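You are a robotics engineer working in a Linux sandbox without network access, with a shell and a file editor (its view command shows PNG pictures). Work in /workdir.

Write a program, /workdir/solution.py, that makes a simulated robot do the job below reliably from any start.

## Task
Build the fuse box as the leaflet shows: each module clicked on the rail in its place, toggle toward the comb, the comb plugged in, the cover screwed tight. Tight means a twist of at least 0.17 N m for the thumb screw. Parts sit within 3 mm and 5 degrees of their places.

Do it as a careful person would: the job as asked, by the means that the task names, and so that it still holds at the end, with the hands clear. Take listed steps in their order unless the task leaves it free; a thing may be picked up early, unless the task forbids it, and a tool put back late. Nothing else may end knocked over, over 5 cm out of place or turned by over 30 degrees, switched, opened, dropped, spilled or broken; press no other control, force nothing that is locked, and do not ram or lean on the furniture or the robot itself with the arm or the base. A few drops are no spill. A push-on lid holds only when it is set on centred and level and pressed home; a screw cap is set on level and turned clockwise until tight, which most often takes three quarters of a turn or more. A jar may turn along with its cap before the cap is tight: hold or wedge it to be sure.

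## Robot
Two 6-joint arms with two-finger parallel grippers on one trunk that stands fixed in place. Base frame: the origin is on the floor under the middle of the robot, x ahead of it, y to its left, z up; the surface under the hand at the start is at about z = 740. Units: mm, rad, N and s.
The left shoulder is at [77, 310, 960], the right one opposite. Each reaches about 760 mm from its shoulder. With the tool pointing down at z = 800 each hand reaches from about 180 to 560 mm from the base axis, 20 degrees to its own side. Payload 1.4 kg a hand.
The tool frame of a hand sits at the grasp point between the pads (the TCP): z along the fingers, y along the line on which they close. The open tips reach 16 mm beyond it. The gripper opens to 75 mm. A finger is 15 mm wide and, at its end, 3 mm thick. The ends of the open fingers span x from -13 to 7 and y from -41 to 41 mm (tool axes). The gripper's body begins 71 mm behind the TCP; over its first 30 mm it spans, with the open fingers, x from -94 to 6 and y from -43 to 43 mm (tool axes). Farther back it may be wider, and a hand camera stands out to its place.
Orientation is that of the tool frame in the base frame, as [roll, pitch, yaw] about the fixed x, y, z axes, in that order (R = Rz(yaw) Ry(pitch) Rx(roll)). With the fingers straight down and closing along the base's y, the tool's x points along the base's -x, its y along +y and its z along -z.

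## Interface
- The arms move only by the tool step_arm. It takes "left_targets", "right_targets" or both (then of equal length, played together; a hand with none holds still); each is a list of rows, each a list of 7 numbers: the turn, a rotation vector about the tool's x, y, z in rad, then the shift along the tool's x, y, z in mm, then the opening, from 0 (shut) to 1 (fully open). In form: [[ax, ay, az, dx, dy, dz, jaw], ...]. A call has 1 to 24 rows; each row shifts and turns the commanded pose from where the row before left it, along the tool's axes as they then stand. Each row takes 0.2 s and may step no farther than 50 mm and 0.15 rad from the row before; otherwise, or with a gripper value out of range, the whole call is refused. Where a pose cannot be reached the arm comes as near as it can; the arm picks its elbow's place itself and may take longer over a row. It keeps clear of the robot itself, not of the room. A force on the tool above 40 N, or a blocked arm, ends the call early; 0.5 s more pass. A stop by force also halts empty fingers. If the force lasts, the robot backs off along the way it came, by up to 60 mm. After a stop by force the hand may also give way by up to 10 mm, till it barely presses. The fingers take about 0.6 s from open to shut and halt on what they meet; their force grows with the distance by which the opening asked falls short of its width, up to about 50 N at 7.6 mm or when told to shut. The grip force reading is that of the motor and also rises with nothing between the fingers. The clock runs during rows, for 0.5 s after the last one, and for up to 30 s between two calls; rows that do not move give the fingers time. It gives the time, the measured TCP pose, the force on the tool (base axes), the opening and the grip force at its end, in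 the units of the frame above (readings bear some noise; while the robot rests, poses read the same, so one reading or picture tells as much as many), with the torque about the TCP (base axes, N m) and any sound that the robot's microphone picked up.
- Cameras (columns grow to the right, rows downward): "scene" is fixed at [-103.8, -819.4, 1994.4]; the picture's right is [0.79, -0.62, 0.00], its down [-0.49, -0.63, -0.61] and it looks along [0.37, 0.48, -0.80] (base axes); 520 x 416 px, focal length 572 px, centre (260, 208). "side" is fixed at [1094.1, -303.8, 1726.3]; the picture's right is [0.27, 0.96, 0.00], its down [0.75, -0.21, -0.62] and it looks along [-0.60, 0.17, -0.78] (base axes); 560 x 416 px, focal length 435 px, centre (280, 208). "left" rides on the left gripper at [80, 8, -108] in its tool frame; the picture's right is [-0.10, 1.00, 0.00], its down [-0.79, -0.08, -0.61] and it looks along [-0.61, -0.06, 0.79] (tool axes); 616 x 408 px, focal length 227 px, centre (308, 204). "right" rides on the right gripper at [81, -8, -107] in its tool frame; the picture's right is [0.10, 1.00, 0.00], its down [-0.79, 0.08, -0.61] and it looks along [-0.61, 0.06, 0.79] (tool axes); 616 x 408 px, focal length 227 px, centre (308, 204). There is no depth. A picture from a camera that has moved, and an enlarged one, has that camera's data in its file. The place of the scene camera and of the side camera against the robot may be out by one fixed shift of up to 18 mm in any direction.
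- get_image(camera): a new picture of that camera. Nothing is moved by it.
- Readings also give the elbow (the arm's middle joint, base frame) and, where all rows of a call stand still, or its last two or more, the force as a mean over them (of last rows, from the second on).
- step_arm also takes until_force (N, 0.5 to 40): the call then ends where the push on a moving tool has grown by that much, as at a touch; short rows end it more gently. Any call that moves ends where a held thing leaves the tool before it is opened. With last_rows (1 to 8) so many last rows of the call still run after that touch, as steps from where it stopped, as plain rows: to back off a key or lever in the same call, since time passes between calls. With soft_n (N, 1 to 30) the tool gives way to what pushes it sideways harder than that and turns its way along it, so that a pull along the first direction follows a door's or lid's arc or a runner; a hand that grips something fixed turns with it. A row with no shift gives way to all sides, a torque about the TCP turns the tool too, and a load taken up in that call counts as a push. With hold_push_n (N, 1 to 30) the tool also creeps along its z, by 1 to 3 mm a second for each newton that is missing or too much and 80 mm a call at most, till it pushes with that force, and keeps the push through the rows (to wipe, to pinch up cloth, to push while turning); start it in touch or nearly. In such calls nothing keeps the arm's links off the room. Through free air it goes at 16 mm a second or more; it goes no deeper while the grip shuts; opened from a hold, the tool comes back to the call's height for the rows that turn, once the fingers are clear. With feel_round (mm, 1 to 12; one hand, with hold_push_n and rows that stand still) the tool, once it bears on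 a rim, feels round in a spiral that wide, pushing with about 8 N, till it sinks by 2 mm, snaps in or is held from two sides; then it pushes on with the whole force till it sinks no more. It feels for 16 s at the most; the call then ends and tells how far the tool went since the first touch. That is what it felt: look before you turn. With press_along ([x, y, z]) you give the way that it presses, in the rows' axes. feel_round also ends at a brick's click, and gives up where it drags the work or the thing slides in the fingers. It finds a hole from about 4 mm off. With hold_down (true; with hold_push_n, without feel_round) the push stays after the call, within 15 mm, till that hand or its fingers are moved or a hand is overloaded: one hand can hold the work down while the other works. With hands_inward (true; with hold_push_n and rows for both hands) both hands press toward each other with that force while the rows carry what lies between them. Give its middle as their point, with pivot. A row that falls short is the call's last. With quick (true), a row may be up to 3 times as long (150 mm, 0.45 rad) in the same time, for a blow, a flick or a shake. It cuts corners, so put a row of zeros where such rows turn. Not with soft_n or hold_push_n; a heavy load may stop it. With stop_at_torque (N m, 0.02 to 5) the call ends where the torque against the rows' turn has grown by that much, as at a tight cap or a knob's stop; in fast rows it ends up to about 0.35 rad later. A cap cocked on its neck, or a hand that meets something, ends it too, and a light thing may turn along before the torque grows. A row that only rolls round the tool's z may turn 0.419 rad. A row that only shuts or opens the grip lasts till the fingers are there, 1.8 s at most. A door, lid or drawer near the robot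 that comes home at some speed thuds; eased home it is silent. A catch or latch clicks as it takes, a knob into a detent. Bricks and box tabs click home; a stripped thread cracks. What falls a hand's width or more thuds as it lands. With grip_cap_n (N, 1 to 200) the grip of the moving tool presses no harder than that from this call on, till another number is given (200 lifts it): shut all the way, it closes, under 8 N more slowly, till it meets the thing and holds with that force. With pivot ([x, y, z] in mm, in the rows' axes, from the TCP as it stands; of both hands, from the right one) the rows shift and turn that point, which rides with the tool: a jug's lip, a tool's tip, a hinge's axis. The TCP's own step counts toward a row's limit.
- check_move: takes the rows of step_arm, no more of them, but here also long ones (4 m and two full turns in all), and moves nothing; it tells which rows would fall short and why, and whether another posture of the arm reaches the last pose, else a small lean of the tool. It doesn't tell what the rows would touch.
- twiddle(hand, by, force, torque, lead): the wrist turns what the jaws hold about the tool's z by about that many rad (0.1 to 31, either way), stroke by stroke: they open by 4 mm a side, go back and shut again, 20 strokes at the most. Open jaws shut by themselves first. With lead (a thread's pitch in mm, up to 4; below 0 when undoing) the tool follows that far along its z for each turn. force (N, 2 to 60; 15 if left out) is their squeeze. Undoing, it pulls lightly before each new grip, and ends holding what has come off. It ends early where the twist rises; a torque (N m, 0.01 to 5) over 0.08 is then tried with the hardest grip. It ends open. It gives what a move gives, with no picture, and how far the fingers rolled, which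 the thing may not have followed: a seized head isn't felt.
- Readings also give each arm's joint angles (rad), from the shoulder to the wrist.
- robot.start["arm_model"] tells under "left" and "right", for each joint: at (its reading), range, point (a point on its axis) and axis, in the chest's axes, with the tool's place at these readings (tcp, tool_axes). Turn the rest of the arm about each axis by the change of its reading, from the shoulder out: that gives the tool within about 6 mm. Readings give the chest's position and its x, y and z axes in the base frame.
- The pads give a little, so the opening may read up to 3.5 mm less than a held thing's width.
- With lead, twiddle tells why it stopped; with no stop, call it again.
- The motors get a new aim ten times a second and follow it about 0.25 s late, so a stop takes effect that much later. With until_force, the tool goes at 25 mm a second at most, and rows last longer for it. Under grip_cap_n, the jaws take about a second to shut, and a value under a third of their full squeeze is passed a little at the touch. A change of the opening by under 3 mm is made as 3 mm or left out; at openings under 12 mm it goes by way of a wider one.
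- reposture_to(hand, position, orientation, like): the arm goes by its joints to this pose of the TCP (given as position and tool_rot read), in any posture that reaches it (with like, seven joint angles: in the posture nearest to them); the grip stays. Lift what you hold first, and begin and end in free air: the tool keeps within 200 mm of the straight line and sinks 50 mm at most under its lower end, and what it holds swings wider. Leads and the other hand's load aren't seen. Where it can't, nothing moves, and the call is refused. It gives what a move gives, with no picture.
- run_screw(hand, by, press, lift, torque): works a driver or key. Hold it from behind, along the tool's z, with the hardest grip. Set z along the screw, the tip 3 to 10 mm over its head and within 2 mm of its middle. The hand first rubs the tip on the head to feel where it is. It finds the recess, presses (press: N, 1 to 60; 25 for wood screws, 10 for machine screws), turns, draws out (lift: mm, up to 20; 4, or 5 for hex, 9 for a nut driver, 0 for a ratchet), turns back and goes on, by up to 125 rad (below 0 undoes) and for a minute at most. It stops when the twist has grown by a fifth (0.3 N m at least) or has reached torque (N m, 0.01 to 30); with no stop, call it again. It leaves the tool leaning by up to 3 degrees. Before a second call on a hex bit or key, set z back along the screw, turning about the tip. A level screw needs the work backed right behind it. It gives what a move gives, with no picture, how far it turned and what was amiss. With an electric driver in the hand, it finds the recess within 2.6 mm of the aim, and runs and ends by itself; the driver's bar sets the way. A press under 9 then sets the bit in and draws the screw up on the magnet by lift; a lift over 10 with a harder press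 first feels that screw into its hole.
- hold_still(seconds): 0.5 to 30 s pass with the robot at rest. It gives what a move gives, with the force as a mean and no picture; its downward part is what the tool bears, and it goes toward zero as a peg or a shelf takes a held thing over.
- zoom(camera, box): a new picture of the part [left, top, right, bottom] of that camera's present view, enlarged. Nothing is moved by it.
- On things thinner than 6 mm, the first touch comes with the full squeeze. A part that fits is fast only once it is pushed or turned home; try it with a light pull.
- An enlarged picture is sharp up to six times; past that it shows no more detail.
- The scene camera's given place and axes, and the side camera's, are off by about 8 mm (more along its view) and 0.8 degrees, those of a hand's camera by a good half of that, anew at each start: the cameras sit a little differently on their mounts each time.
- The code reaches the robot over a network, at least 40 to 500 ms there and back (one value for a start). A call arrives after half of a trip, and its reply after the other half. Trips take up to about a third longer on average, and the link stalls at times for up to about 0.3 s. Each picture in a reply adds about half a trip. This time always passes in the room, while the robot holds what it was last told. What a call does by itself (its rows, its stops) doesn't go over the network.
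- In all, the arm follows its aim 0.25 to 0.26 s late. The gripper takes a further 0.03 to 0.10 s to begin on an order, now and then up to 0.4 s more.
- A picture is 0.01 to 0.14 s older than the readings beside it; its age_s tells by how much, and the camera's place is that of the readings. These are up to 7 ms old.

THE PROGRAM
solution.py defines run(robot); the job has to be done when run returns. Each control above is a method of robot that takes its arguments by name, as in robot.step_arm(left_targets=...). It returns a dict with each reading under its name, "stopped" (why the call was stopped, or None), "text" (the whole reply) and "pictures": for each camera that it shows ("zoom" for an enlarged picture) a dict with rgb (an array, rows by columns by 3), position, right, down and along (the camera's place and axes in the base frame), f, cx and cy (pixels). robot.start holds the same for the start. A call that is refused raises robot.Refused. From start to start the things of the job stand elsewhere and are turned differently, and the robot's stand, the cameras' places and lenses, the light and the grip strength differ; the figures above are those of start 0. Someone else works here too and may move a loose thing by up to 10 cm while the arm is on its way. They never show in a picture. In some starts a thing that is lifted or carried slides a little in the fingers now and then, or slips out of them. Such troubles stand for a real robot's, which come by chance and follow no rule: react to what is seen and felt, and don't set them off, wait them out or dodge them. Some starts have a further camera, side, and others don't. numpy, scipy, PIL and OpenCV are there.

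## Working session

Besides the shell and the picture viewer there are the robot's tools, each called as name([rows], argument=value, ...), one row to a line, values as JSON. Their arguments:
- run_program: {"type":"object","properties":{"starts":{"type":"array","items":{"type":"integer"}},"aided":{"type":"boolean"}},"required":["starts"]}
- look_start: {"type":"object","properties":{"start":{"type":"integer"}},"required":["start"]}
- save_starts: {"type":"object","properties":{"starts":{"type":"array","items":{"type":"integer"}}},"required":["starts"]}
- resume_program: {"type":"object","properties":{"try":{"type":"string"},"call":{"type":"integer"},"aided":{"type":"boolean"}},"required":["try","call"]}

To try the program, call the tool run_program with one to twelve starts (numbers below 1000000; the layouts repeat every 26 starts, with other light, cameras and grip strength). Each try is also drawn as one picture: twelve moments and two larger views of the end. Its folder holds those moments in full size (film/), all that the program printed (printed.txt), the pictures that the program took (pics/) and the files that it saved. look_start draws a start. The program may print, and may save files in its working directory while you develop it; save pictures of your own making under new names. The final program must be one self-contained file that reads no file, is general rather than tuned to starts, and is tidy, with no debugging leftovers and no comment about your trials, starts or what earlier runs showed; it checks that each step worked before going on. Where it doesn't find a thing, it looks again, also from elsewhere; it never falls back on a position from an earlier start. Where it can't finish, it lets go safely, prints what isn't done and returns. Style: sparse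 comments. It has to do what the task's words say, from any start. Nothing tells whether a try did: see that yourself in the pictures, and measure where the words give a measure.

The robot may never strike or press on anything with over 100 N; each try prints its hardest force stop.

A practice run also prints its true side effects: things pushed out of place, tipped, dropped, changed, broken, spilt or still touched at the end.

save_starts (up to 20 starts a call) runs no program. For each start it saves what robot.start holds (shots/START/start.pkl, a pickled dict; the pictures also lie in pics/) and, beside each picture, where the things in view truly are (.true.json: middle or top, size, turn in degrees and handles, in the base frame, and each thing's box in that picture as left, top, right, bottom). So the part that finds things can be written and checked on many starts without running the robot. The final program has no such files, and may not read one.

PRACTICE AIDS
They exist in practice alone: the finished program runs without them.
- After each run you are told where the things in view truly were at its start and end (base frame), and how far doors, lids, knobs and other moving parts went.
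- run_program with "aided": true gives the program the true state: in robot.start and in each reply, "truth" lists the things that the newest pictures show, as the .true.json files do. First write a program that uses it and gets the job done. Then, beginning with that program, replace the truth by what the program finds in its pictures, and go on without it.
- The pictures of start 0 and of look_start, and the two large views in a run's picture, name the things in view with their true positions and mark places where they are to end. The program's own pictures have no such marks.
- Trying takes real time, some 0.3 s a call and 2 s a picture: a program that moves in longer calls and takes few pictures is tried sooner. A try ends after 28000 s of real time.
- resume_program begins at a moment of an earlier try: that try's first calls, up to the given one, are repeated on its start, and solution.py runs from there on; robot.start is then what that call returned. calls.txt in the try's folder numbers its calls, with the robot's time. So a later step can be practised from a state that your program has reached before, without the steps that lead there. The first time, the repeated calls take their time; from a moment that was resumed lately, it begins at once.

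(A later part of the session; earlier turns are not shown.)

```bash
cd /workdir/w; cat src/f_scene.py
```

```text
from e_arm import *

# ---------------------------------------------------------------- what is where

class Thing:
    """mark: a paint that gives it away, where that lies, and its least and greatest area;
    rests: the ways it can lie, as turns about x and y, likeliest first; spins: its symmetry about z;
    twin: the axis of a half turn after which it looks much the same; goal: its place in the box."""

    def __init__(self, name, shape, mark=None, rests=((0, 0),), spins=1, twin=None, goal=None):
        self.name, self.shape, self.mark, self.goal = name, shape, mark, goal
        self.rests = [rot(X * a * DEG) @ rot(Y * b * DEG) for a, b in rests]
        self.spins = [turn(Z * 2 * math.pi * k / spins) for k in range(spins)]
        self.twin = None if twin is None else turn(twin * math.pi, shape.middle)
        self.T, self.seated = None, False

    def turns(self, rest):
        """Distinct orientations in one way of lying, a few millimetres apart."""
        full = 2 * math.pi / (len(self.spins) if abs(rest[2, 2]) > 0.99 else 1)
        steps = math.ceil(full / max(7 * DEG, min(30 * DEG, 9 / self.shape.radius)))
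        return [rot(Z * full * k / steps) @ rest for k in range(steps)]

    @property
    def middle(self):
        return apply(self.T, self.shape.middle)

    def resting(self, R, xy, level=TABLE):
        middle = R @ self.shape.middle
        return pose((xy[0] - middle[0], xy[1] - middle[1], level - (self.shape.corners @ R[2]).min()), R)

    def flattened(self, T):
        """The pose turned to lie flat, if it nearly does."""
        up = max((R[2] @ S[:3, :3] for R in self.rests for S in self.spins), key=lambda v: v @ T[2, :3])
        if angle_between(up, T[2, :3]) > 11 * DEG:
            return None
        return turn(rotvec(swing(T[:3, :3] @ up, Z)), apply(T, self.shape.middle)) @ T


class Calibration:
    """Kalman filter over the joint offsets and camera tilts of both arms, with the box as the landmark."""

    SPREAD = np.array([15, 30, 30, 40, 30, 40, 6, 6, 6]) / 1000
    JITTER = np.array([1.5, 1.5, 2.0, 2.0, 2.0, 2.0]) / 1000

    def __init__(self, arms, box):
        self.arms, self.box = arms, box
        self.P = np.diag(np.concatenate([self.SPREAD, self.SPREAD, [0, 0, 0]]) ** 2)
        self.forget_box()

    def forget_box(self):
        self.P[18:], self.P[:, 18:] = 0, 0
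        self.P[18:, 18:] = np.diag([80, 80, 0.5]) ** 2

    def slopes(self, view, point):
        """How a point that is fixed to the camera moves with each unknown of its arm."""
        places, axes, T = view.arm.kin.chain(view.joints + view.arm.offset)
        places, axes = np.vstack([places] + [T[:3, 3]] * 3), np.vstack([axes, T[:3, :3].T])
        return np.vstack([np.cross(axes, point - places).T, axes.T])

    def doubt(self, view, point):
        own = 9 * self.arms.index(view.arm)
        J = self.slopes(view, point)[:3]
        return math.sqrt(np.trace(J @ self.P[own:own + 9, own:own + 9] @ J.T))

    def correct(self, view, seen):
        """Takes in where a view shows the box. Returns how surprising that was."""
        arm, box, own = view.arm, self.box, 9 * self.arms.index(view.arm)
        relative, about = inv(view.eye.T) @ seen.T, shift(*seen.about)
        self.P[own:own + 6, own:own + 6] += np.eye(6) * 0.0005 ** 2
        offset, mount, place, d = arm.offset, arm.mount, box.T, np.zeros(21)
        for k in range(3):
            T = view.eye.T @ relative @ about
            J, H = self.slopes(view, T[:3, 3]), np.zeros((6, 21))
            H[:, own:own + 9], H[[0, 1, 5], [18, 19, 20]] = -J, 1
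            noise = seen.covariance + (J[:, :6] * self.JITTER ** 2) @ J[:, :6].T + np.diag([0.4] * 3 + [0.003] * 3) ** 2
            error = pose_error(T, box.T @ about) + H @ d
            S = np.linalg.inv(H @ self.P @ H.T + noise)
            surprise = math.sqrt(error @ S @ error / 6)
            if k == 0 and surprise > 3.5:
                self.forget_box()
                S = np.linalg.inv(H @ self.P @ H.T + noise)
                if error @ S @ error / 6 > 16:
                    return surprise
            gain = self.P @ H.T @ S
            d = gain @ error
            arm.offset, arm.mount = offset + d[own:own + 6], turn(d[own + 6:own + 9]) @ mount
            box.T = shift(d[18], d[19]) @ turn(Z * d[20], apply(place, seen.about)) @ place
            arm.aim_view(view)
        other, d = self.arms[1 - own // 9], d[9 - own:18 - own]
        other.offset, other.mount = other.offset + d[:6], turn(d[6:]) @ other.mount
        self.P = self.P - gain @ H @ self.P
        self.P = (self.P + self.P.T) / 2
        return surprise


def levelled(T):
    return pose((*T[:2, 3], TABLE), rot(Z * heading(T[:3, 0])))


def shifted_guesses(view, shape, T, mm, turns, others):
    """Poses near T, best first, that a coarse search over shifts and turns suggests."""
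    middle = apply(T, shape.middle)
    finder = Finder(view, shape, middle, mm)
    found = [finder.slide(turn(Z * deg * DEG, middle) @ T, others) for deg in turns]
    return [T for _, T in sorted(found, key=lambda f: -f[0])]


class Scene:
    def __init__(self, robot):
        self.arms = [Arm(robot, "left"), Arm(robot, "right")]
        self.box = Thing("box", BOX)
        self.boards = [Thing("breaker board", BREAKER_BOARD), Thing("cover board", COVER_BOARD)]
        self.bars = [Thing(c + " bar", BARS[c], (c, (0, 0, 18), 250, 3200), ((0, 0), (90, 0), (180, 0), (0, 90)), 2, X,
                           shift(e * SOCKET_X, SOCKET_Y, FLOOR)) for c, e in (("blue", -1), ("green", 1))]
        sides, ends = ((0, 90), (0, -90)), ((90, 0), (-90, 0))
        self.module = Thing("earth leakage module", MODULE, ("white", (0, 0, 32), 1200, 11000), sides + ((0, 0),) + ends,
                            twin=Z, goal=shift(-3 * PITCH, RAIL_Y, SEAT))
        self.breakers = [Thing(c + " breaker", BREAKERS[c], (c, (0, 0, 66), 100, 2200), ((0, 0),) + sides + ends,
                               twin=Z, goal=shift((k - 1.5) * PITCH, RAIL_Y, SEAT)) for k, c in enumerate(RATINGS)]
        self.comb = Thing("comb", COMB, ("black", (0, -10, 17), 350, 3800), ((90, 0), (0, 0), (-133, 0), (35, 0)),
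                          goal=shift(PITCH / 2, RAIL_Y + PIN_Y, SEAT + SHOULDER - PIN))
        self.cover = Thing("cover", COVER, ("yellow", (-85, 56, COVER_TOP), 70, 600), goal=shift(0, 0, POST_TOP + 3 - COVER_TOP))
        self.screws = [Thing("thumb screw", SCREW, ("black", (0, 0, 24), 170, 1000), ((0, 0), (180, 0), (61, 0), (90, 0)), 12,
                             goal=shift(e * POST_X, 0, POST_TOP + 3 - 18)) for e in (-1, 1)]
        self.parts = self.bars + [self.module] + self.breakers + [self.comb, self.cover] + self.screws
        self.things = [self.box] + self.boards + self.parts
        self.calibration = Calibration(self.arms, self.box)

    def place_of(self, thing):
        for arm in self.arms:
            if arm.part is thing:
                return arm.T @ arm.grasp
        return self.box.T @ thing.goal if thing.seated else thing.T

    def solids(self, without=(), swell=0.0):
        known = [t for t in self.things if t not in without and self.place_of(t) is not None]
        return [(t.shape, self.place_of(t), swell) for t in known] + [(TRUNK, np.eye(4), swell)]

    @staticmethod
    def fit_box(view, T, mm, others):
        for reach in (mm, 4):
            guess = Guess(T, 20, 5, BOX.middle)
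            fit([(view, BOX, guess, others)], reach)
            T = guess.T
        score, count = agreement(view, BOX, T, others)
        return score * (count > 60), guess

    def see_box(self, view, mm=6.0):
        """Fits the box in a view and updates the calibration. Returns the box's pose as that view shows it."""
        box, others = self.box, self.solids([self.box], 2.0)
        mm = max(mm, min(60, 2.5 * self.calibration.doubt(view, box.middle)))
        tries = shifted_guesses(view, BOX, box.T, mm, (0, -4, 4), others)[:2] + [box.T] if mm > 9 else [box.T]
        best, seen = max((self.fit_box(view, T, min(mm, 12), others) for T in tries), key=lambda f: f[0])
        if best < 0.33:
            print("box not seen", best)
            return None
        relative = inv(view.eye.T) @ seen.T
        before = pose_error(seen.T, box.T)
        surprise = self.calibration.correct(view, seen)
        print("box", view.arm.name, round(best, 2), "off", before[:3], before[3:] * 1000, "surprise", round(surprise, 1))
        return view.eye.T @ relative

    def ground(self, points):
        """The height of the table or the board under each point."""
        floor = np.full(len(points), TABLE)
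        for board in self.boards:
            if board.T is not None:
                floor[np.all(np.abs(apply(inv(board.T), points)[:, :2]) < board.shape.high[:2] - 2, axis=1)] = TABLE + BOARD
        return floor

    def dropped(self, thing, T, eye):
        """The pose moved along the line of sight until it rests on the table or a board."""
        ray, moved = apply(T, thing.shape.middle) - eye, T
        for _ in range(2):
            points = apply(moved, thing.shape.skin)
            floor = self.ground(points) if thing in self.parts else TABLE
            moved = shift(*ray * (floor - points[:, 2]).max() / min(ray[2], -20)) @ moved
        return moved if abs(moved[2, 3] - T[2, 3]) < 18 else T

    def fit_resting(self, view, thing, T, mm, others):
        """Fits a thing that may lean, and takes it to lie flat unless that fits worse."""
        shape, eye, score = thing.shape, view.eye.T[:3, 3], 0.0
        if thing in self.parts:
            free = Guess(self.dropped(thing, T, eye), (15, 15, 4), (5, 5, 12), shape.middle)
            fit([(view, shape, free, others)], mm)
            score, T, mm = agreement(view, shape, free.T, others)[0], free.T, 3
        flat = thing.flattened(T)
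        if flat is not None:
            bound = Guess(self.dropped(thing, flat, eye), (15, 15, 2.5), (0.6, 0.6, 12), shape.middle)
            fit([(view, shape, bound, others)], mm)
            flat_score = agreement(view, shape, bound.T, others)[0]
            if flat_score > score - 0.04:
                return flat_score, bound.T
        return score, T

    def fit_leaning(self, view, thing, T, others):
        """Fits a part closely; where it shows poorly, also tries whether it leans on an edge."""
        found = [self.fit_resting(view, thing, T, 3, others)]
        if found[0][0] < 0.55 and thing in self.parts and np.ptp(self.ground(apply(T, thing.shape.corners))) > 0:
            for axis in T[:3, :3].T[np.abs(T[2, :3]) < 0.7]:
                for deg in (-13, 13):
                    score, leaning = self.fit_resting(view, thing, turn(axis * deg * DEG, apply(T, thing.shape.middle)) @ T, 5, others)
                    found.append((score - 0.04, leaning))
        return max(found, key=lambda f: f[0])

    def track(self, view, thing, mm=6.0):
        """Corrects the pose of a resting thing. Returns how well the view shows it there."""
        others = self.solids([thing], 1.0)
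        tries = [thing.T] + (shifted_guesses(view, thing.shape, thing.T, mm, (0, -10, 10), others)[:2] if mm > 6 else [])
        score, T = max((self.fit_resting(view, thing, T, min(mm, 5), others) for T in tries), key=lambda f: f[0])
        score, T = self.fit_leaning(view, thing, T, others)
        if thing.twin is not None:
            twin_score, twin = self.fit_resting(view, thing, T @ thing.twin, 3, others)
            if twin_score > score + 0.025:
                score, T = twin_score, twin
        print("track", thing.name, round(score, 2), pose_error(T, thing.T)[:3], "z", round(apply(T, thing.shape.corners)[:, 2].min(), 1))
        if score > 0.3:
            thing.T = T
        return score

    def see_held(self, view, mm=4.0, deg=5.0):
        """Corrects the pose of the part in the fingers. Returns how well the view shows it there."""
        arm = view.arm
        shape, own = arm.part.shape, copy.copy(view)
        own.eye = Guess(arm.mount)
        guess = Guess(arm.grasp, (mm, 0.7, mm), (1.5, deg, 1.5), apply(inv(arm.grasp), (0, 0, 6)))
        fit([(own, shape, guess, [])], mm)
        score = agreement(own, shape, guess.T)[0]
        print("held", arm.part.name, round(score, 2), guess.offset()[:3], guess.offset()[3:] * 1000)
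        if score > 0.28:
            arm.grasp = guess.T
        return score

    def see_offered(self, view, giver, T, mm):
        """Fits the part that the other hand holds out. Returns the score and the pose."""
        shape, M = giver.part.shape, T @ inv(giver.grasp)
        hand = [(fingers(giver.width), M, 1.5), (PALM, M, 2.0)]
        found = []
        for guess in [T] + (shifted_guesses(view, shape, T, mm, (0,), hand) if mm > 6 else []):
            for reach in (min(mm, 8), 3):
                free = Guess(guess, 6, 2.5, shape.middle)
                fit([(view, shape, free, hand)], reach)
                guess, M = free.T, free.T @ inv(giver.grasp)
                hand = [(fingers(giver.width), M, 1.5), (PALM, M, 2.0)]
            found.append((agreement(view, shape, guess, hand)[0], guess))
        score, seen = max(found, key=lambda f: f[0])
        print("offered", round(score, 2), pose_error(seen, T) * [1, 1, 1, 57, 57, 57])
        return score, seen

    def search(self, view, thing, uv, mm, others, rests):
        """For each way of lying, the best pose of a thing whose mark shows at a pixel, with its score."""
        shape, point, tries = thing.shape, thing.mark[1], []
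        finder = Finder(view, shape, view.on_level(uv, TABLE + point[2]), mm)
        for rank, rest in enumerate(rests):
            for R in thing.turns(rest):
                T = thing.resting(R, (0, 0), TABLE + 6 * (thing in self.parts))
                mark = apply(T, point)
                score, T = finder.slide(shift(*view.on_level(uv, mark[2]) - mark) @ T, others)
                tries.append((score, rank, T))
        tries.sort(key=lambda t: -t[0])
        found = []
        for rank in range(len(rests)):
            own = [T for score, r, T in tries if r == rank and score > max(0.04, (0.75 if rank else 0.55) * tries[0][0])]
            fits = [self.fit_resting(view, thing, T, np.clip(shape.radius / 8, 3, 14), others) for T in own[:2 if rank else 4]]
            for _, T in sorted(fits, key=lambda f: -f[0])[:1 if rank else 2]:
                score, T = self.fit_resting(view, thing, T, 3, others)
                if 0.2 < score < 0.45:
                    score, T = self.fit_leaning(view, thing, T, others)
                found.append((score, 0.04 * min(rank, 2), T))
        return found

    def sightings(self, views, thing, others):
        """Patches that may be a thing's mark and that no known thing accounts for, the best seen first."""
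        paint, point, least, most = thing.mark
        known = [(s, T, 3.0) for s, T, _ in others if s not in (BREAKER_BOARD, COVER_BOARD)]
        out = []
        for view in views:
            for uv, area in view.blobs(paint):
                p = view.on_level(uv, TABLE + 6 + point[2])
                scale, ray = view.scale(p), unit(p - view.eye.T[:3, 3])
                if not (150 < p[0] < 800 and abs(p[1]) < 740 and least < area / scale ** 2 < most):
                    continue
                if view.inside(uv) and not view.hidden(1.5 * apply(inv(view.eye.T), [p]), known)[0]:
                    rim = view.project(p + min(thing.shape.radius, 110) * np.array([X, -X, Y, -Y, 0.5 * Z, 0 * Z]))
                    shown = view.inside(rim) & ~view.hidden(view.rays(rim) * 400, [])
                    out.append((min(scale, 2.4) * ray[2] ** 2 * shown.mean() ** 2, view, uv, p))
        return sorted(out, key=lambda s: -s[0])

    def support(self, views, thing, T, others):
        """How well all views together bear out a pose."""
        total, weight = 0.0, 0.35
        for view in views:
            outline = Outline(view, thing.shape, T, others)
            if outline.count > 15:
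                guess = Guess(T, (5, 5, 3), 0.8, thing.shape.middle)
                fit([(view, thing.shape, guess, others)], 7)
                score, count = agreement(view, thing.shape, guess.T, others)
                share = min(1.0, count / 120) * min(1.0, view.scale(T[:3, 3]) / 1.7) * outline.shown
                share *= view.inside(view.project(apply(T, thing.shape.skin))).mean()
                total, weight = total + share * score, weight + share
        return total / weight

    def detect(self, views, thing, rests=None):
        """Finds a part in any of the views. Returns how well they show it."""
        others, best, tried = self.solids([thing], 1.0), (0.0, None), []
        for _, view, uv, p in self.sightings(views, thing, others)[:16]:
            near = [v for v, q in tried if np.linalg.norm(p - q) < 32]
            if view in near or len(near) > 2:
                continue
            tried.append((view, p))
            found = self.search(view, thing, uv, 16, others, rests or thing.rests)
            top = max((score for score, _, _ in found), default=0)
            for score, penalty, T in found:
                if score > max(0.28, top - 0.1) and clearance([(thing.shape, shift(z=4) @ T)], others) > -5:
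                    best = max(best, (self.support(views, thing, T, others) - penalty, T), key=lambda f: f[0])
            if best[0] > 0.42:
                break
        if best[0] > 0.2:
            thing.T = best[1]
        print("detect", thing.name, round(best[0], 2), len(tried))
        return best[0]

    def sweep(self, views, thing, near, facing, others):
        """The likeliest poses, view by view, of a large thing that stands on the table near a place."""
        near = np.array([*near[:2], TABLE + BOARD])
        for view in views:
            if view.inside(view.project(near), -100):
                finder = Finder(view, thing.shape, near, 50)
                tries = [finder.slide(thing.resting(rot(Z * (facing + deg * DEG)), near[:2] + (x, y)), others)
                         for x, y, deg in itertools.product((-80, 0, 80), (-80, 0, 80), range(-20, 21, 5))]
                for _, T in sorted(tries, key=lambda f: -f[0])[:4]:
                    yield view, T

    def detect_box(self, views):
        best = 0.35
        for near in itertools.product((620, 400), (0, -200, 200)):
            for view, T in self.sweep(views, self.box, near, -math.pi / 2, []):
                score, guess = self.fit_box(view, T, 14, [])
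                if score > best:
                    best, self.box.T = score, levelled(guess.T)
            if self.box.T is not None:
                break
        print("detect box", round(best, 2))

    def detect_board(self, views, board, near):
        others = self.solids([board], 1.0)
        found = [self.fit_resting(view, board, self.fit_resting(view, board, T, 14, others)[1], 5, others)
                 for view, T in self.sweep(views, board, near, heading(self.box.T[:3, 0]), others)]
        found = [(self.support(views, board, T, others), T) for _, T in sorted(found, key=lambda f: -f[0])[:6]]
        score, T = max(found, key=lambda f: f[0], default=(0, None))
        if score > 0.15:
            board.T = levelled(T)
        print("detect", board.name, round(score, 2))

    def refine(self, views, thing):
        """Fits a known part anew in the view that shows it best."""
        others = self.solids([thing], 1.0)
        self.track(max(views, key=lambda v: Outline(v, thing.shape, thing.T, others, most=2000).count), thing)

    def balance(self, views):
        """Takes the colour cast out of each camera, by the white floor of the box."""
        floor = apply(self.box.T, list(itertools.product(range(-95, 96, 5), (-60, -50, -40, 15, 22), [FLOOR])))
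        for arm in self.arms:
            own, colours = [v for v in views if v.arm is arm], [np.zeros((0, 3))]
            for view in own:
                uv = view.project(floor)
                uv = uv[view.inside(uv) & ~view.hidden(apply(inv(view.eye.T), floor), [])].astype(int)
                colours.append(view.rgb[uv[:, 1], uv[:, 0]])
            colours = np.vstack(colours)
            colours = colours[colours.max(axis=1) < 240]
            if len(colours) > 40:
                white = np.median(colours, axis=0)
                arm.gains = np.array([0.96, 1.005, 1.035]) * white.mean() / white
            for view in own:
                view.balance(arm.gains)

    def calibrate(self, views):
        for view in views:
            view.arm.aim_view(view)
            if view.inside(view.project(self.box.middle), -50):
                self.see_box(view, 15)
        for view in views:
            view.arm.aim_view(view)

    def detect_all(self, views):
        """Looks for everything that is not yet known."""
        tall = [t for t in [self.cover] + self.breakers if t.T is None]
        for thing in tall:
            self.detect(views, thing, thing.rests[:1])
        for board, on_it in zip(self.boards, (self.breakers, [self.cover])):
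            middles = [t.middle for t in on_it if t.T is not None]
            if board.T is None and middles:
                self.detect_board(views, board, np.mean(middles, axis=0) + 50 * (Y if len(on_it) == 1 else X))
        for thing in tall:
            if thing.T is not None:
                self.refine(views, thing)
        for thing in self.parts:
            if thing.T is None:
                self.detect(views, thing, thing.rests[:2] if thing in self.bars else None)
```

```bash
cd /workdir/w; cat src/g_plan.py
```

```text
from f_scene import *

# ---------------------------------------------------------------- grasps

class Grasps:
    """The ways to pinch a shape, as tool poses in its frame.

    A pinch is a point, the closing axis, the width, the depths of the fingertips beyond the point,
    a cost, and whether the part can be fitted in that grip."""

    def __init__(self, shape, pinches, side=1.5):
        rows, part = [], [(shape, np.eye(4))]
        for point, axis, width, depths, cost, fitting in pinches:
            axis = unit(axis)
            first = unit(np.cross(axis, np.cross(-Z, axis))) if abs(axis[2]) < 0.9 else Y
            for k, flip, (rank, depth) in itertools.product(range(24), (1, -1), enumerate(depths)):
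                G = tool_pose(point, rot(axis * k * 15 * DEG) @ first, flip * axis) @ shift(-side, 0, depth - 16)
                if (clearance([(fingers(width + 1.5), G)], part, 2) > -0.3 and clearance([(HAND, G)], part, 6) > 5
                        and clearance([(fingers(min(75, width + 8)), G)], part, 2) > 0.5):
                    rows.append((G, point, width, cost + 0.7 * rank, fitting))
        self.G, self.point, self.width, self.cost, self.fitting = (np.array(column) for column in zip(*rows))
        self._crowded = {}

    def crowded(self, taker):
        """A quick test of which grasps are in the way of a second hand."""
        if taker not in self._crowded:
            M = inv(self.G[taker]) @ self.G
            out = M[:, 2, 2] > 0.6
            for k in np.flatnonzero(~out):
                tips, body = apply(M[k], fingers(self.width[k], self.width[k] + 8).skin), apply(M[k], HAND.skin[::2])
                out[k] = (fingers(self.width[taker], self.width[taker] + 12).distance(tips, 4).min() < 3
                          or HAND.distance(np.vstack([tips, body]), 25).min() < 24.9)
            self._crowded[taker] = out
        return self._crowded[taker]


def module_pinches(width):
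    high = (-11, 11) if width > 30 else ()
    return ([((0, 0, 63), Y, 44.8, (8,), 0, True), ((0, 0, 38), X, width, (10,), 0.5, False), ((0, 0, 58), X, width, (10,), 1, False)]
            + [((x, 0, z), Y, 44.8, (5,), 1.5, False) for x in high for z in (62, 68)]
            + [((x, y, 25), Z, SHOULDER, (5,), 2, False) for x in high or (0,) for y in (-32, 32, -37, 37)])


PINCHES = {
    MODULE: module_pinches(35.4),
    COMB: [((0, -10.9, 18), Y, 6.6, (4.5, 2), 0, True), ((0, -10.9, 20), Y, 6.6, (1.5,), 2.5, False), ((0, -4.5, 13.5), (0, 0.65, -0.76), 29, (7,), 4, False)]
    + [((x, -10.9, 18), Y, 6.6, (4.5, 2), 2, False) for x in (-25, 25, -48, 48)]
    + [((x, 0, 6.1), Z, 11.8, (6, 4), 1 + abs(x) / 36, False) for x in PITCH * np.arange(-3, 4)],
    COVER: [((x, y, 63), Y, 6.2, (6.5, 4), abs(y) / 20 + abs(x) / 8, True) for x in (0, -25, 25) for y in RIBS_Y],
    SCREW: [(p, rot(Z * deg * DEG) @ Y, width, depths, cost, cost == 0) for deg in range(0, 180, 30)
            for p, width, depths, cost in (((0, 0, 24), 24.4, (4,), 0), ((0, 0, 7), 4.4, (6,), 3))],
    **{shape: module_pinches(17.5) for shape in BREAKERS.values()},
    **{shape: [((x, 0, 21), Y, 11.9, (8, 4), abs(x) / 20, x == 0) for x in (0, -24, 24)]
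       + [((x, 0, 14), Z, 28, (2.5,), 1 + abs(x) / 20, False) for x in (0, -24, 24)]
       + [((0, 0, 7), Y, 11.9, (7,), 2, False), ((0, 0, 21), X, 70, (7,), 9, False)] for shape in BARS.values()},
}


Step = collections.namedtuple("Step", "arm pinch tool end kind")


def tilt_of(tools):
    return np.degrees(np.arccos(np.clip(-tools[..., 2, 2], -1, 1)))


# ---------------------------------------------------------------- planning

class Planner:
    """Plans the arms' ways, and the chain of grasps that takes a part to its place."""

    REGRASP, HANDOVER, BACK = 8.0, 14.0, 45.0
    SITES = list(itertools.product(range(270, 560, 30), range(-480, 481, 30)))
    AIR = [tool_pose((350, 0, 990), d, rot(unit(d) * deg * DEG) @ unit(np.cross(d, (0.3, 0.5, 0.8))))
           for d in np.array(list(itertools.product((-1, 0, 1), repeat=3)), float) if d.any() for deg in range(0, 360, 30)]

    def __init__(self, scene):
        self.scene, self.arms, self.tables = scene, scene.arms, {}
        self.random = np.random.default_rng(1)

    def grasps(self, thing):
        shape = BREAKERS["red"] if thing in self.scene.breakers else BARS["blue"] if thing in self.scene.bars else thing.shape
        if shape not in self.tables:
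            self.tables[shape] = Grasps(shape, PINCHES[shape], 0 if shape is SCREW else 1.5)
        return self.tables[shape]

    @staticmethod
    def limbs(arm, q):
        points, axes, T = arm.kin.chain(q)
        down = rot(axes[1] * q[1:4].sum()) @ -Z
        return [(HAND, T), (FOREARM, tool_pose(points[2], points[3] - points[2], axes[1])), (WRIST, tool_pose(points[3], down, axes[1]))]

    def obstacles(self, arm, without=(), alone=False):
        other = self.arms[arm is self.arms[0]]
        fixed = self.scene.solids([*without, arm.part]) + [(BACKDROP, np.eye(4))]
        return fixed if alone else fixed + self.limbs(other, other.q) + [(fingers(other.width), other.T)]

    @staticmethod
    def above(bodies):
        return min(apply(T, shape.corners)[:, 2].min() for shape, T in bodies) - TABLE

    def fits(self, arm, T, width, obstacles, wider=16, own=None):
        """The cost of the tightness of a grasp, on its way in and with the fingers open or shut."""
        least, jaw = 6.0, self.opening(T, width, wider, own)
        for back in (0, 18, self.BACK) if jaw else ():
            limbs = self.limbs(arm, arm.kin.reach(T @ shift(z=-back), arm.offset))
            tips = [(fingers(jaw if back else width, jaw), limbs[0][1])]
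            least = min(least, clearance(limbs, obstacles, 12) - 5, clearance(tips, obstacles, 6))
            if least < 1.2:
                break
        return 0.5 * (6 - least) if jaw and least >= 1.2 else np.inf

    @staticmethod
    def opening(T, width, wider=16, own=None):
        """How far the fingers open to pass over a part, or None if they cannot."""
        for jaw in np.minimum(75, width + wider + np.array([0, 8, 18])):
            if own is None or all(clearance([(fingers(jaw), T @ shift(z=-d))], [own], 3) > min(2, (75 - width) / 3) for d in (0, 10)):
                return float(jaw)
        return None

    def strain(self, arm, tools, level=None):
        """The cost of tool poses by reach, and by the room that they leave above the ground."""
        inside = arm.kin.inverse(tools, arm.offset)[1]
        cost = np.where(inside > 0.025, 4 * np.maximum(0, 1 - inside / 0.25) ** 2, np.inf)
        if level is not None:
            tips, body = (np.min(tools[..., 2, :3] @ s.corners.T, axis=-1) + tools[..., 2, 3] - level for s in (fingers(30), HAND))
            cost = np.where((tips > 1.2) & (body > 5), cost + np.maximum(0, 25 - body) / 8 + np.maximum(0, 4 - tips) / 2, np.inf)
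        return cost

    def crowd(self, thing, keep_clear):
        """What a part must not be set down on or near. The cover may rest on a board."""
        return self.scene.solids([thing] + self.scene.boards * (thing is self.scene.cover)) + list(keep_clear or ())

    def stands(self, thing, keep_clear):
        """Poses in which a part may be set down: the roomiest places on either side, in all turns."""
        scene, shape, others = self.scene, thing.shape, self.crowd(thing, keep_clear)
        radius = np.sort(shape.high - shape.low)[1:].mean() / 2
        points = np.array([(x, y, z) for x, y in self.SITES for z in (TABLE + 6, TABLE + 42)])
        room = np.min([s.distance(apply(inv(T), points), radius + 90) for s, T, _ in others], axis=0).reshape(-1, 2).min(axis=1)
        merit = np.where(room > radius + 14, room - 0.25 * np.abs(points[::2, 0] - 340) - 0.05 * np.abs(points[::2, 1]), -np.inf)
        sites, out = [], []
        for k in np.argsort(-merit)[:np.isfinite(merit).sum()]:
            near = [q for q in sites if (q[1] > 0) == (points[2 * k, 1] > 0)]
            if len(near) < 2 + 2 * (shape is COVER) and all(np.linalg.norm(points[2 * k] - q) > 70 for q in near):
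                sites.append(points[2 * k])
        rests = [R for R in thing.rests[:1 if shape is COMB else 3] if abs(R[2]).max() > 0.99 and (R[2, 2] > -0.5 or shape is SCREW)]
        for p, R, deg in itertools.product(sites, rests, range(0, 20 if shape is SCREW else 360, 20)):
            T = thing.resting(rot(Z * deg * DEG) @ R, p)
            T[2, 3] += scene.ground(apply(T, shape.skin)).max() - TABLE
            if clearance([(shape, T)], others, 15) > 14 and clearance([(shape, shift(z=2) @ T)], scene.solids(scene.parts), 2) > 0:
                out.append(T)
        return out

    def approaches(self, arm, thing, table):
        """Tool poses for each grasp of a resting part, square to it or askew, with their costs."""
        out = unit((thing.middle - arm.kin.points[0]) * [1, 1, 0])
        skews = np.array([pose(R=rot(np.cross(out, Z) * lean * DEG) @ rot(Z * yaw * DEG))
                          for lean in (0, 6, 12, 19, 26, 34) for yaw in (0, -12, 12, -25, 25)])
        square, points = thing.T @ table.G, apply(thing.T, table.point)
        tools = skews @ square[:, None]
        tools[..., :3, 3] += points[:, None] - np.einsum("vij,gj->gvi", skews[:, :3, :3], points)
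        askew = np.degrees(np.arccos(np.clip(np.sum(tools[..., :3, 1] * square[:, None, :3, 1], axis=-1), -1, 1)))
        turned = np.degrees(np.arccos(np.clip((np.trace(skews, axis1=1, axis2=2) - 2) / 2, -1, 1)))
        cost = askew * (0.35 + table.width[:, None] / 30 + (thing.shape is SCREW)) + 0.15 * turned + (tilt_of(tools) / 35) ** 2
        return tools, cost + self.strain(arm, tools, self.scene.ground(thing.middle[None])[0] - 0.5)

    def chain(self, thing, keep_clear=None, shunned=(), without=()):
        """The cheapest series of Steps that takes a part to its place in the box, or with keep_clear
        to anywhere on the table away from those shapes. None if there is none."""
        table, anywhere = self.grasps(thing), keep_clear is not None
        holder = next((arm for arm in self.arms if arm.part is thing), None)
        G = table.G.copy()
        if holder:
            G[holder.pinch] = inv(holder.grasp)
        goals = [] if anywhere else [self.scene.box.T @ thing.goal @ S for S in thing.spins[:2]]
        stands = self.stands(thing, keep_clear)
        air = [T @ shift(*-thing.shape.middle) for T in self.AIR[::12 if thing.shape is SCREW else 1]]
        poses, kind = np.array(goals + stands + air), np.repeat(["fit", "stand", "air"], [len(goals), len(stands), len(air)])
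        obstacles = self.obstacles(self.arms[0], [thing, *without], alone=True)
        cost = np.empty((2, len(G), len(poses)), np.float32)
        for (a, arm), (p, T) in itertools.product(enumerate(self.arms), enumerate(poses)):
            tools = T @ G
            if kind[p] == "air":
                cost[a, :, p] = np.where(tools[:, 1, 2] * arm.sign < 0.05, self.strain(arm, tools, TRUNK.solids[0].corners[:, 2].max()), np.inf)
            elif kind[p] == "stand":
                cost[a, :, p] = (tilt_of(tools) / 35) ** 2 + self.strain(arm, tools, TABLE)
            else:
                upright = table.fitting & (tilt_of(tools) < (10 if thing.shape is SCREW else 50))
                cost[a, :, p] = np.where(upright, (tilt_of(tools) / 10) ** 2 + self.strain(arm, tools), np.inf)
                for g in np.flatnonzero(np.isfinite(cost[a, :, p])):
                    cost[a, g, p] += self.fits(arm, tools[g], table.width[g], obstacles, 9)
        if holder:
            picks, entry = None, np.full((2, len(G), 1), np.inf)
            entry[self.arms.index(holder), holder.pinch] = 0
        else:
            picks, entry = map(np.array, zip(*(self.approaches(arm, thing, table) for arm in self.arms)))
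            for arm, g in shunned:
                entry[self.arms.index(arm), g] += 12
        checked, banned = set(), np.zeros((len(G), len(G)), bool)
        for _ in range(120):
            value, choices = self.values(table, cost, kind, banned, anywhere)
            for _ in range(600):
                total = entry + (value + table.cost)[..., None]
                a, g, v = np.unravel_index(total.argmin(), total.shape)
                if not np.isfinite(total[a, g, v]):
                    return None
                if holder or (a, g, -1 - v) in checked:
                    break
                checked.add((a, g, -1 - v))
                entry[a, g, v] += self.fits(self.arms[a], picks[a, g, v], table.width[g], obstacles, own=(thing.shape, thing.T))
            else:
                return None
            steps, sound, pick = [], True, None if holder else picks[a, g, v]
            for p, b, h in choices(a, g):
                arm, T = self.arms[a], poses[p]
                steps.append(Step(arm, g, pick, T, kind[p]))
                for c, k in [(a, g), (b, h)][:1 + (h >= 0)] if kind[p] == "stand" else []:
                    if (c, k, p) not in checked:
                        checked.add((c, k, p))
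                        extra = self.fits(self.arms[c], T @ G[k], table.width[k], obstacles)
                        cost[c, k, p] += extra
                        if extra > 1.5:
                            cost[c][:, np.linalg.norm(poses[:, :2, 3] - T[:2, 3], axis=1) < 60] += 0.15
                            sound = False
                if kind[p] == "air" and self.clash(G[g], table.width[g], G[h], table.width[h]):
                    banned[g, h], sound = True, False
                elif kind[p] == "air" and not self.can_meet(arm, T @ G[g], T @ G[h], obstacles):
                    cost[a, g, p], sound = np.inf, False
                a, g, pick = b, h, T @ G[h]
            if sound:
                return steps
        return None

    @staticmethod
    def clash(A, width, B, second_width):
        """Whether a second hand cannot come to a part beside the first."""
        first = [(fingers(width, width + 8), A)]
        second = [(fingers(second_width, second_width + 12), B @ shift(z=-d)) for d in (0, 20)]
        return (clearance([(HAND, A)], second + [(HAND, B)]) < 24.9 or clearance(first, [(HAND, B)]) < 24.9
                or clearance(first, second, 4) < 3)

    def can_meet(self, giver, A, B, obstacles):
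        taker, first = self.arms[giver is self.arms[0]], self.limbs(giver, giver.kin.inverse(A)[0])
        for back in (0, 60):
            q, inside = taker.kin.inverse(B @ shift(z=-back), taker.offset)
            second = self.limbs(taker, q)
            if inside < 0.02 or clearance(first, second) < 22 or clearance(first + second, obstacles) < 20:
                return False
        return giver.kin.inverse(A @ shift(z=-45), giver.offset)[1] > 0.02

    def values(self, table, cost, kind, banned, anywhere):
        """Works back from the goal: what it costs to go on from each grasp of each arm, and the choices on the way."""
        stand, air = np.flatnonzero(kind == "stand"), np.flatnonzero(kind == "air")
        ends, count = stand if anywhere else np.flatnonzero(kind == "fit"), len(table.G)
        value, choice = np.full((2, count), np.inf), np.full((2, count, 3), -1)
        levels, on_table = [], cost[:, :, stand]

        def offer(a, total, poses, arms, grasps):
            if len(poses):
                best = total.argmin(axis=1)
                better = total[np.arange(count), best] < value[a] - 1e-3
                value[a, better] = total[better, best[better]]
                choice[a, better] = np.column_stack(np.broadcast_arrays(poses, arms, grasps))[best[better]]

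        for a in (0, 1):
            offer(a, cost[a][:, ends], ends, -1, -1)
        for _ in range(3):
            levels.append(choice.copy())
            fresh = (value + table.cost).astype(np.float32)
            onward = (on_table + fresh[..., None]).reshape(2 * count, len(stand))
            for a in (0, 1):
                offer(a, on_table[a] + onward.min(axis=0) + self.REGRASP, stand, *np.divmod(onward.argmin(axis=0), count))
                for h in np.argsort(fresh[1 - a])[:min(10, np.isfinite(fresh[1 - a]).sum())]:
                    usable = air[np.isfinite(cost[1 - a, h, air])]
                    total = cost[a][:, usable] + (cost[1 - a, h, usable] + fresh[1 - a, h] + self.HANDOVER)
                    total[table.crowded(h) | banned[:, h]] = np.inf
                    offer(a, total, usable, 1 - a, h)

        def choices(a, g):
            for level in [choice] + levels[::-1]:
                if g >= 0:
                    p, a, g = level[a, g]
                    yield p, a, g
        return value, choices

    def room(self, arm, q, obstacles):
        bodies = self.limbs(arm, q)
        T = bodies[0][1]
        bodies += [(fingers(max(arm.width, arm.jaw)), T)] + ([(arm.part.shape, T @ arm.grasp)] if arm.part else [])
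        return min(self.above(bodies), clearance(bodies, obstacles, 60))

    def route(self, arm, goal, without=()):
        """Joint angles, row by row, of a free way to the given ones."""
        start, obstacles = arm.q, self.obstacles(arm, without)
        ends = [(q, min(self.room(arm, q, obstacles), 18) - 2.5) for q in (start, goal)]
        levers = np.array([700, 700, 480, 300, 250, 150]) + (140 if arm.part is self.scene.cover else 0)

        def free(a, b):
            t, length = 0.0, np.linalg.norm((b - a) * levers) + 1e-6
            while t < 1:
                q = a + t * (b - a)
                spare = self.room(arm, q, obstacles) - min([18] + [least + 0.12 * np.linalg.norm((q - e) * levers) for e, least in ends])
                if spare < 0:
                    return False
                t += (spare + 8) / length
            return True

        def raised(q, mm):
            return arm.kin.reach(shift(z=mm) @ arm.kin.forward(q), arm.offset)

        tries = [[]] + [[raised(q, mm) for q, mm in zip((start, goal), lifts) if mm]
                        for lifts in ((0, 60), (60, 0), (60, 60), (0, 130), (130, 60), (60, 130), (130, 130), (200, 200))]
        for k in range(70):
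            if k < len(tries):
                vias = tries[k]
            else:
                between = raised((start + goal) / 2, 100) + self.random.normal(0, 0.3, 6)
                vias = [arm.kin.clamp(between - arm.offset) + arm.offset]
                for side, q in enumerate((start, goal)):
                    T = arm.kin.forward(q) @ shift(z=-self.random.uniform(0, 60))
                    vias.insert(2 * side, arm.kin.reach(shift(z=self.random.uniform(0, 120)) @ T, arm.offset))
            corners = [start] + vias + [goal]
            if all(free(a, b) for a, b in zip(corners, corners[1:])):
                return [q for a, b in zip(corners, corners[1:]) for q in eased(a, b, levers)]
        return None


def eased(a, b, levers):
    steps = int(max(np.linalg.norm((b - a) * levers) / 40, np.abs(b - a).max() / 0.085)) + 2
    return [a + (b - a) * (0.5 * t + 0.25 - 0.25 * math.cos(math.pi * t)) for t in np.arange(1, steps + 1) / steps]
```

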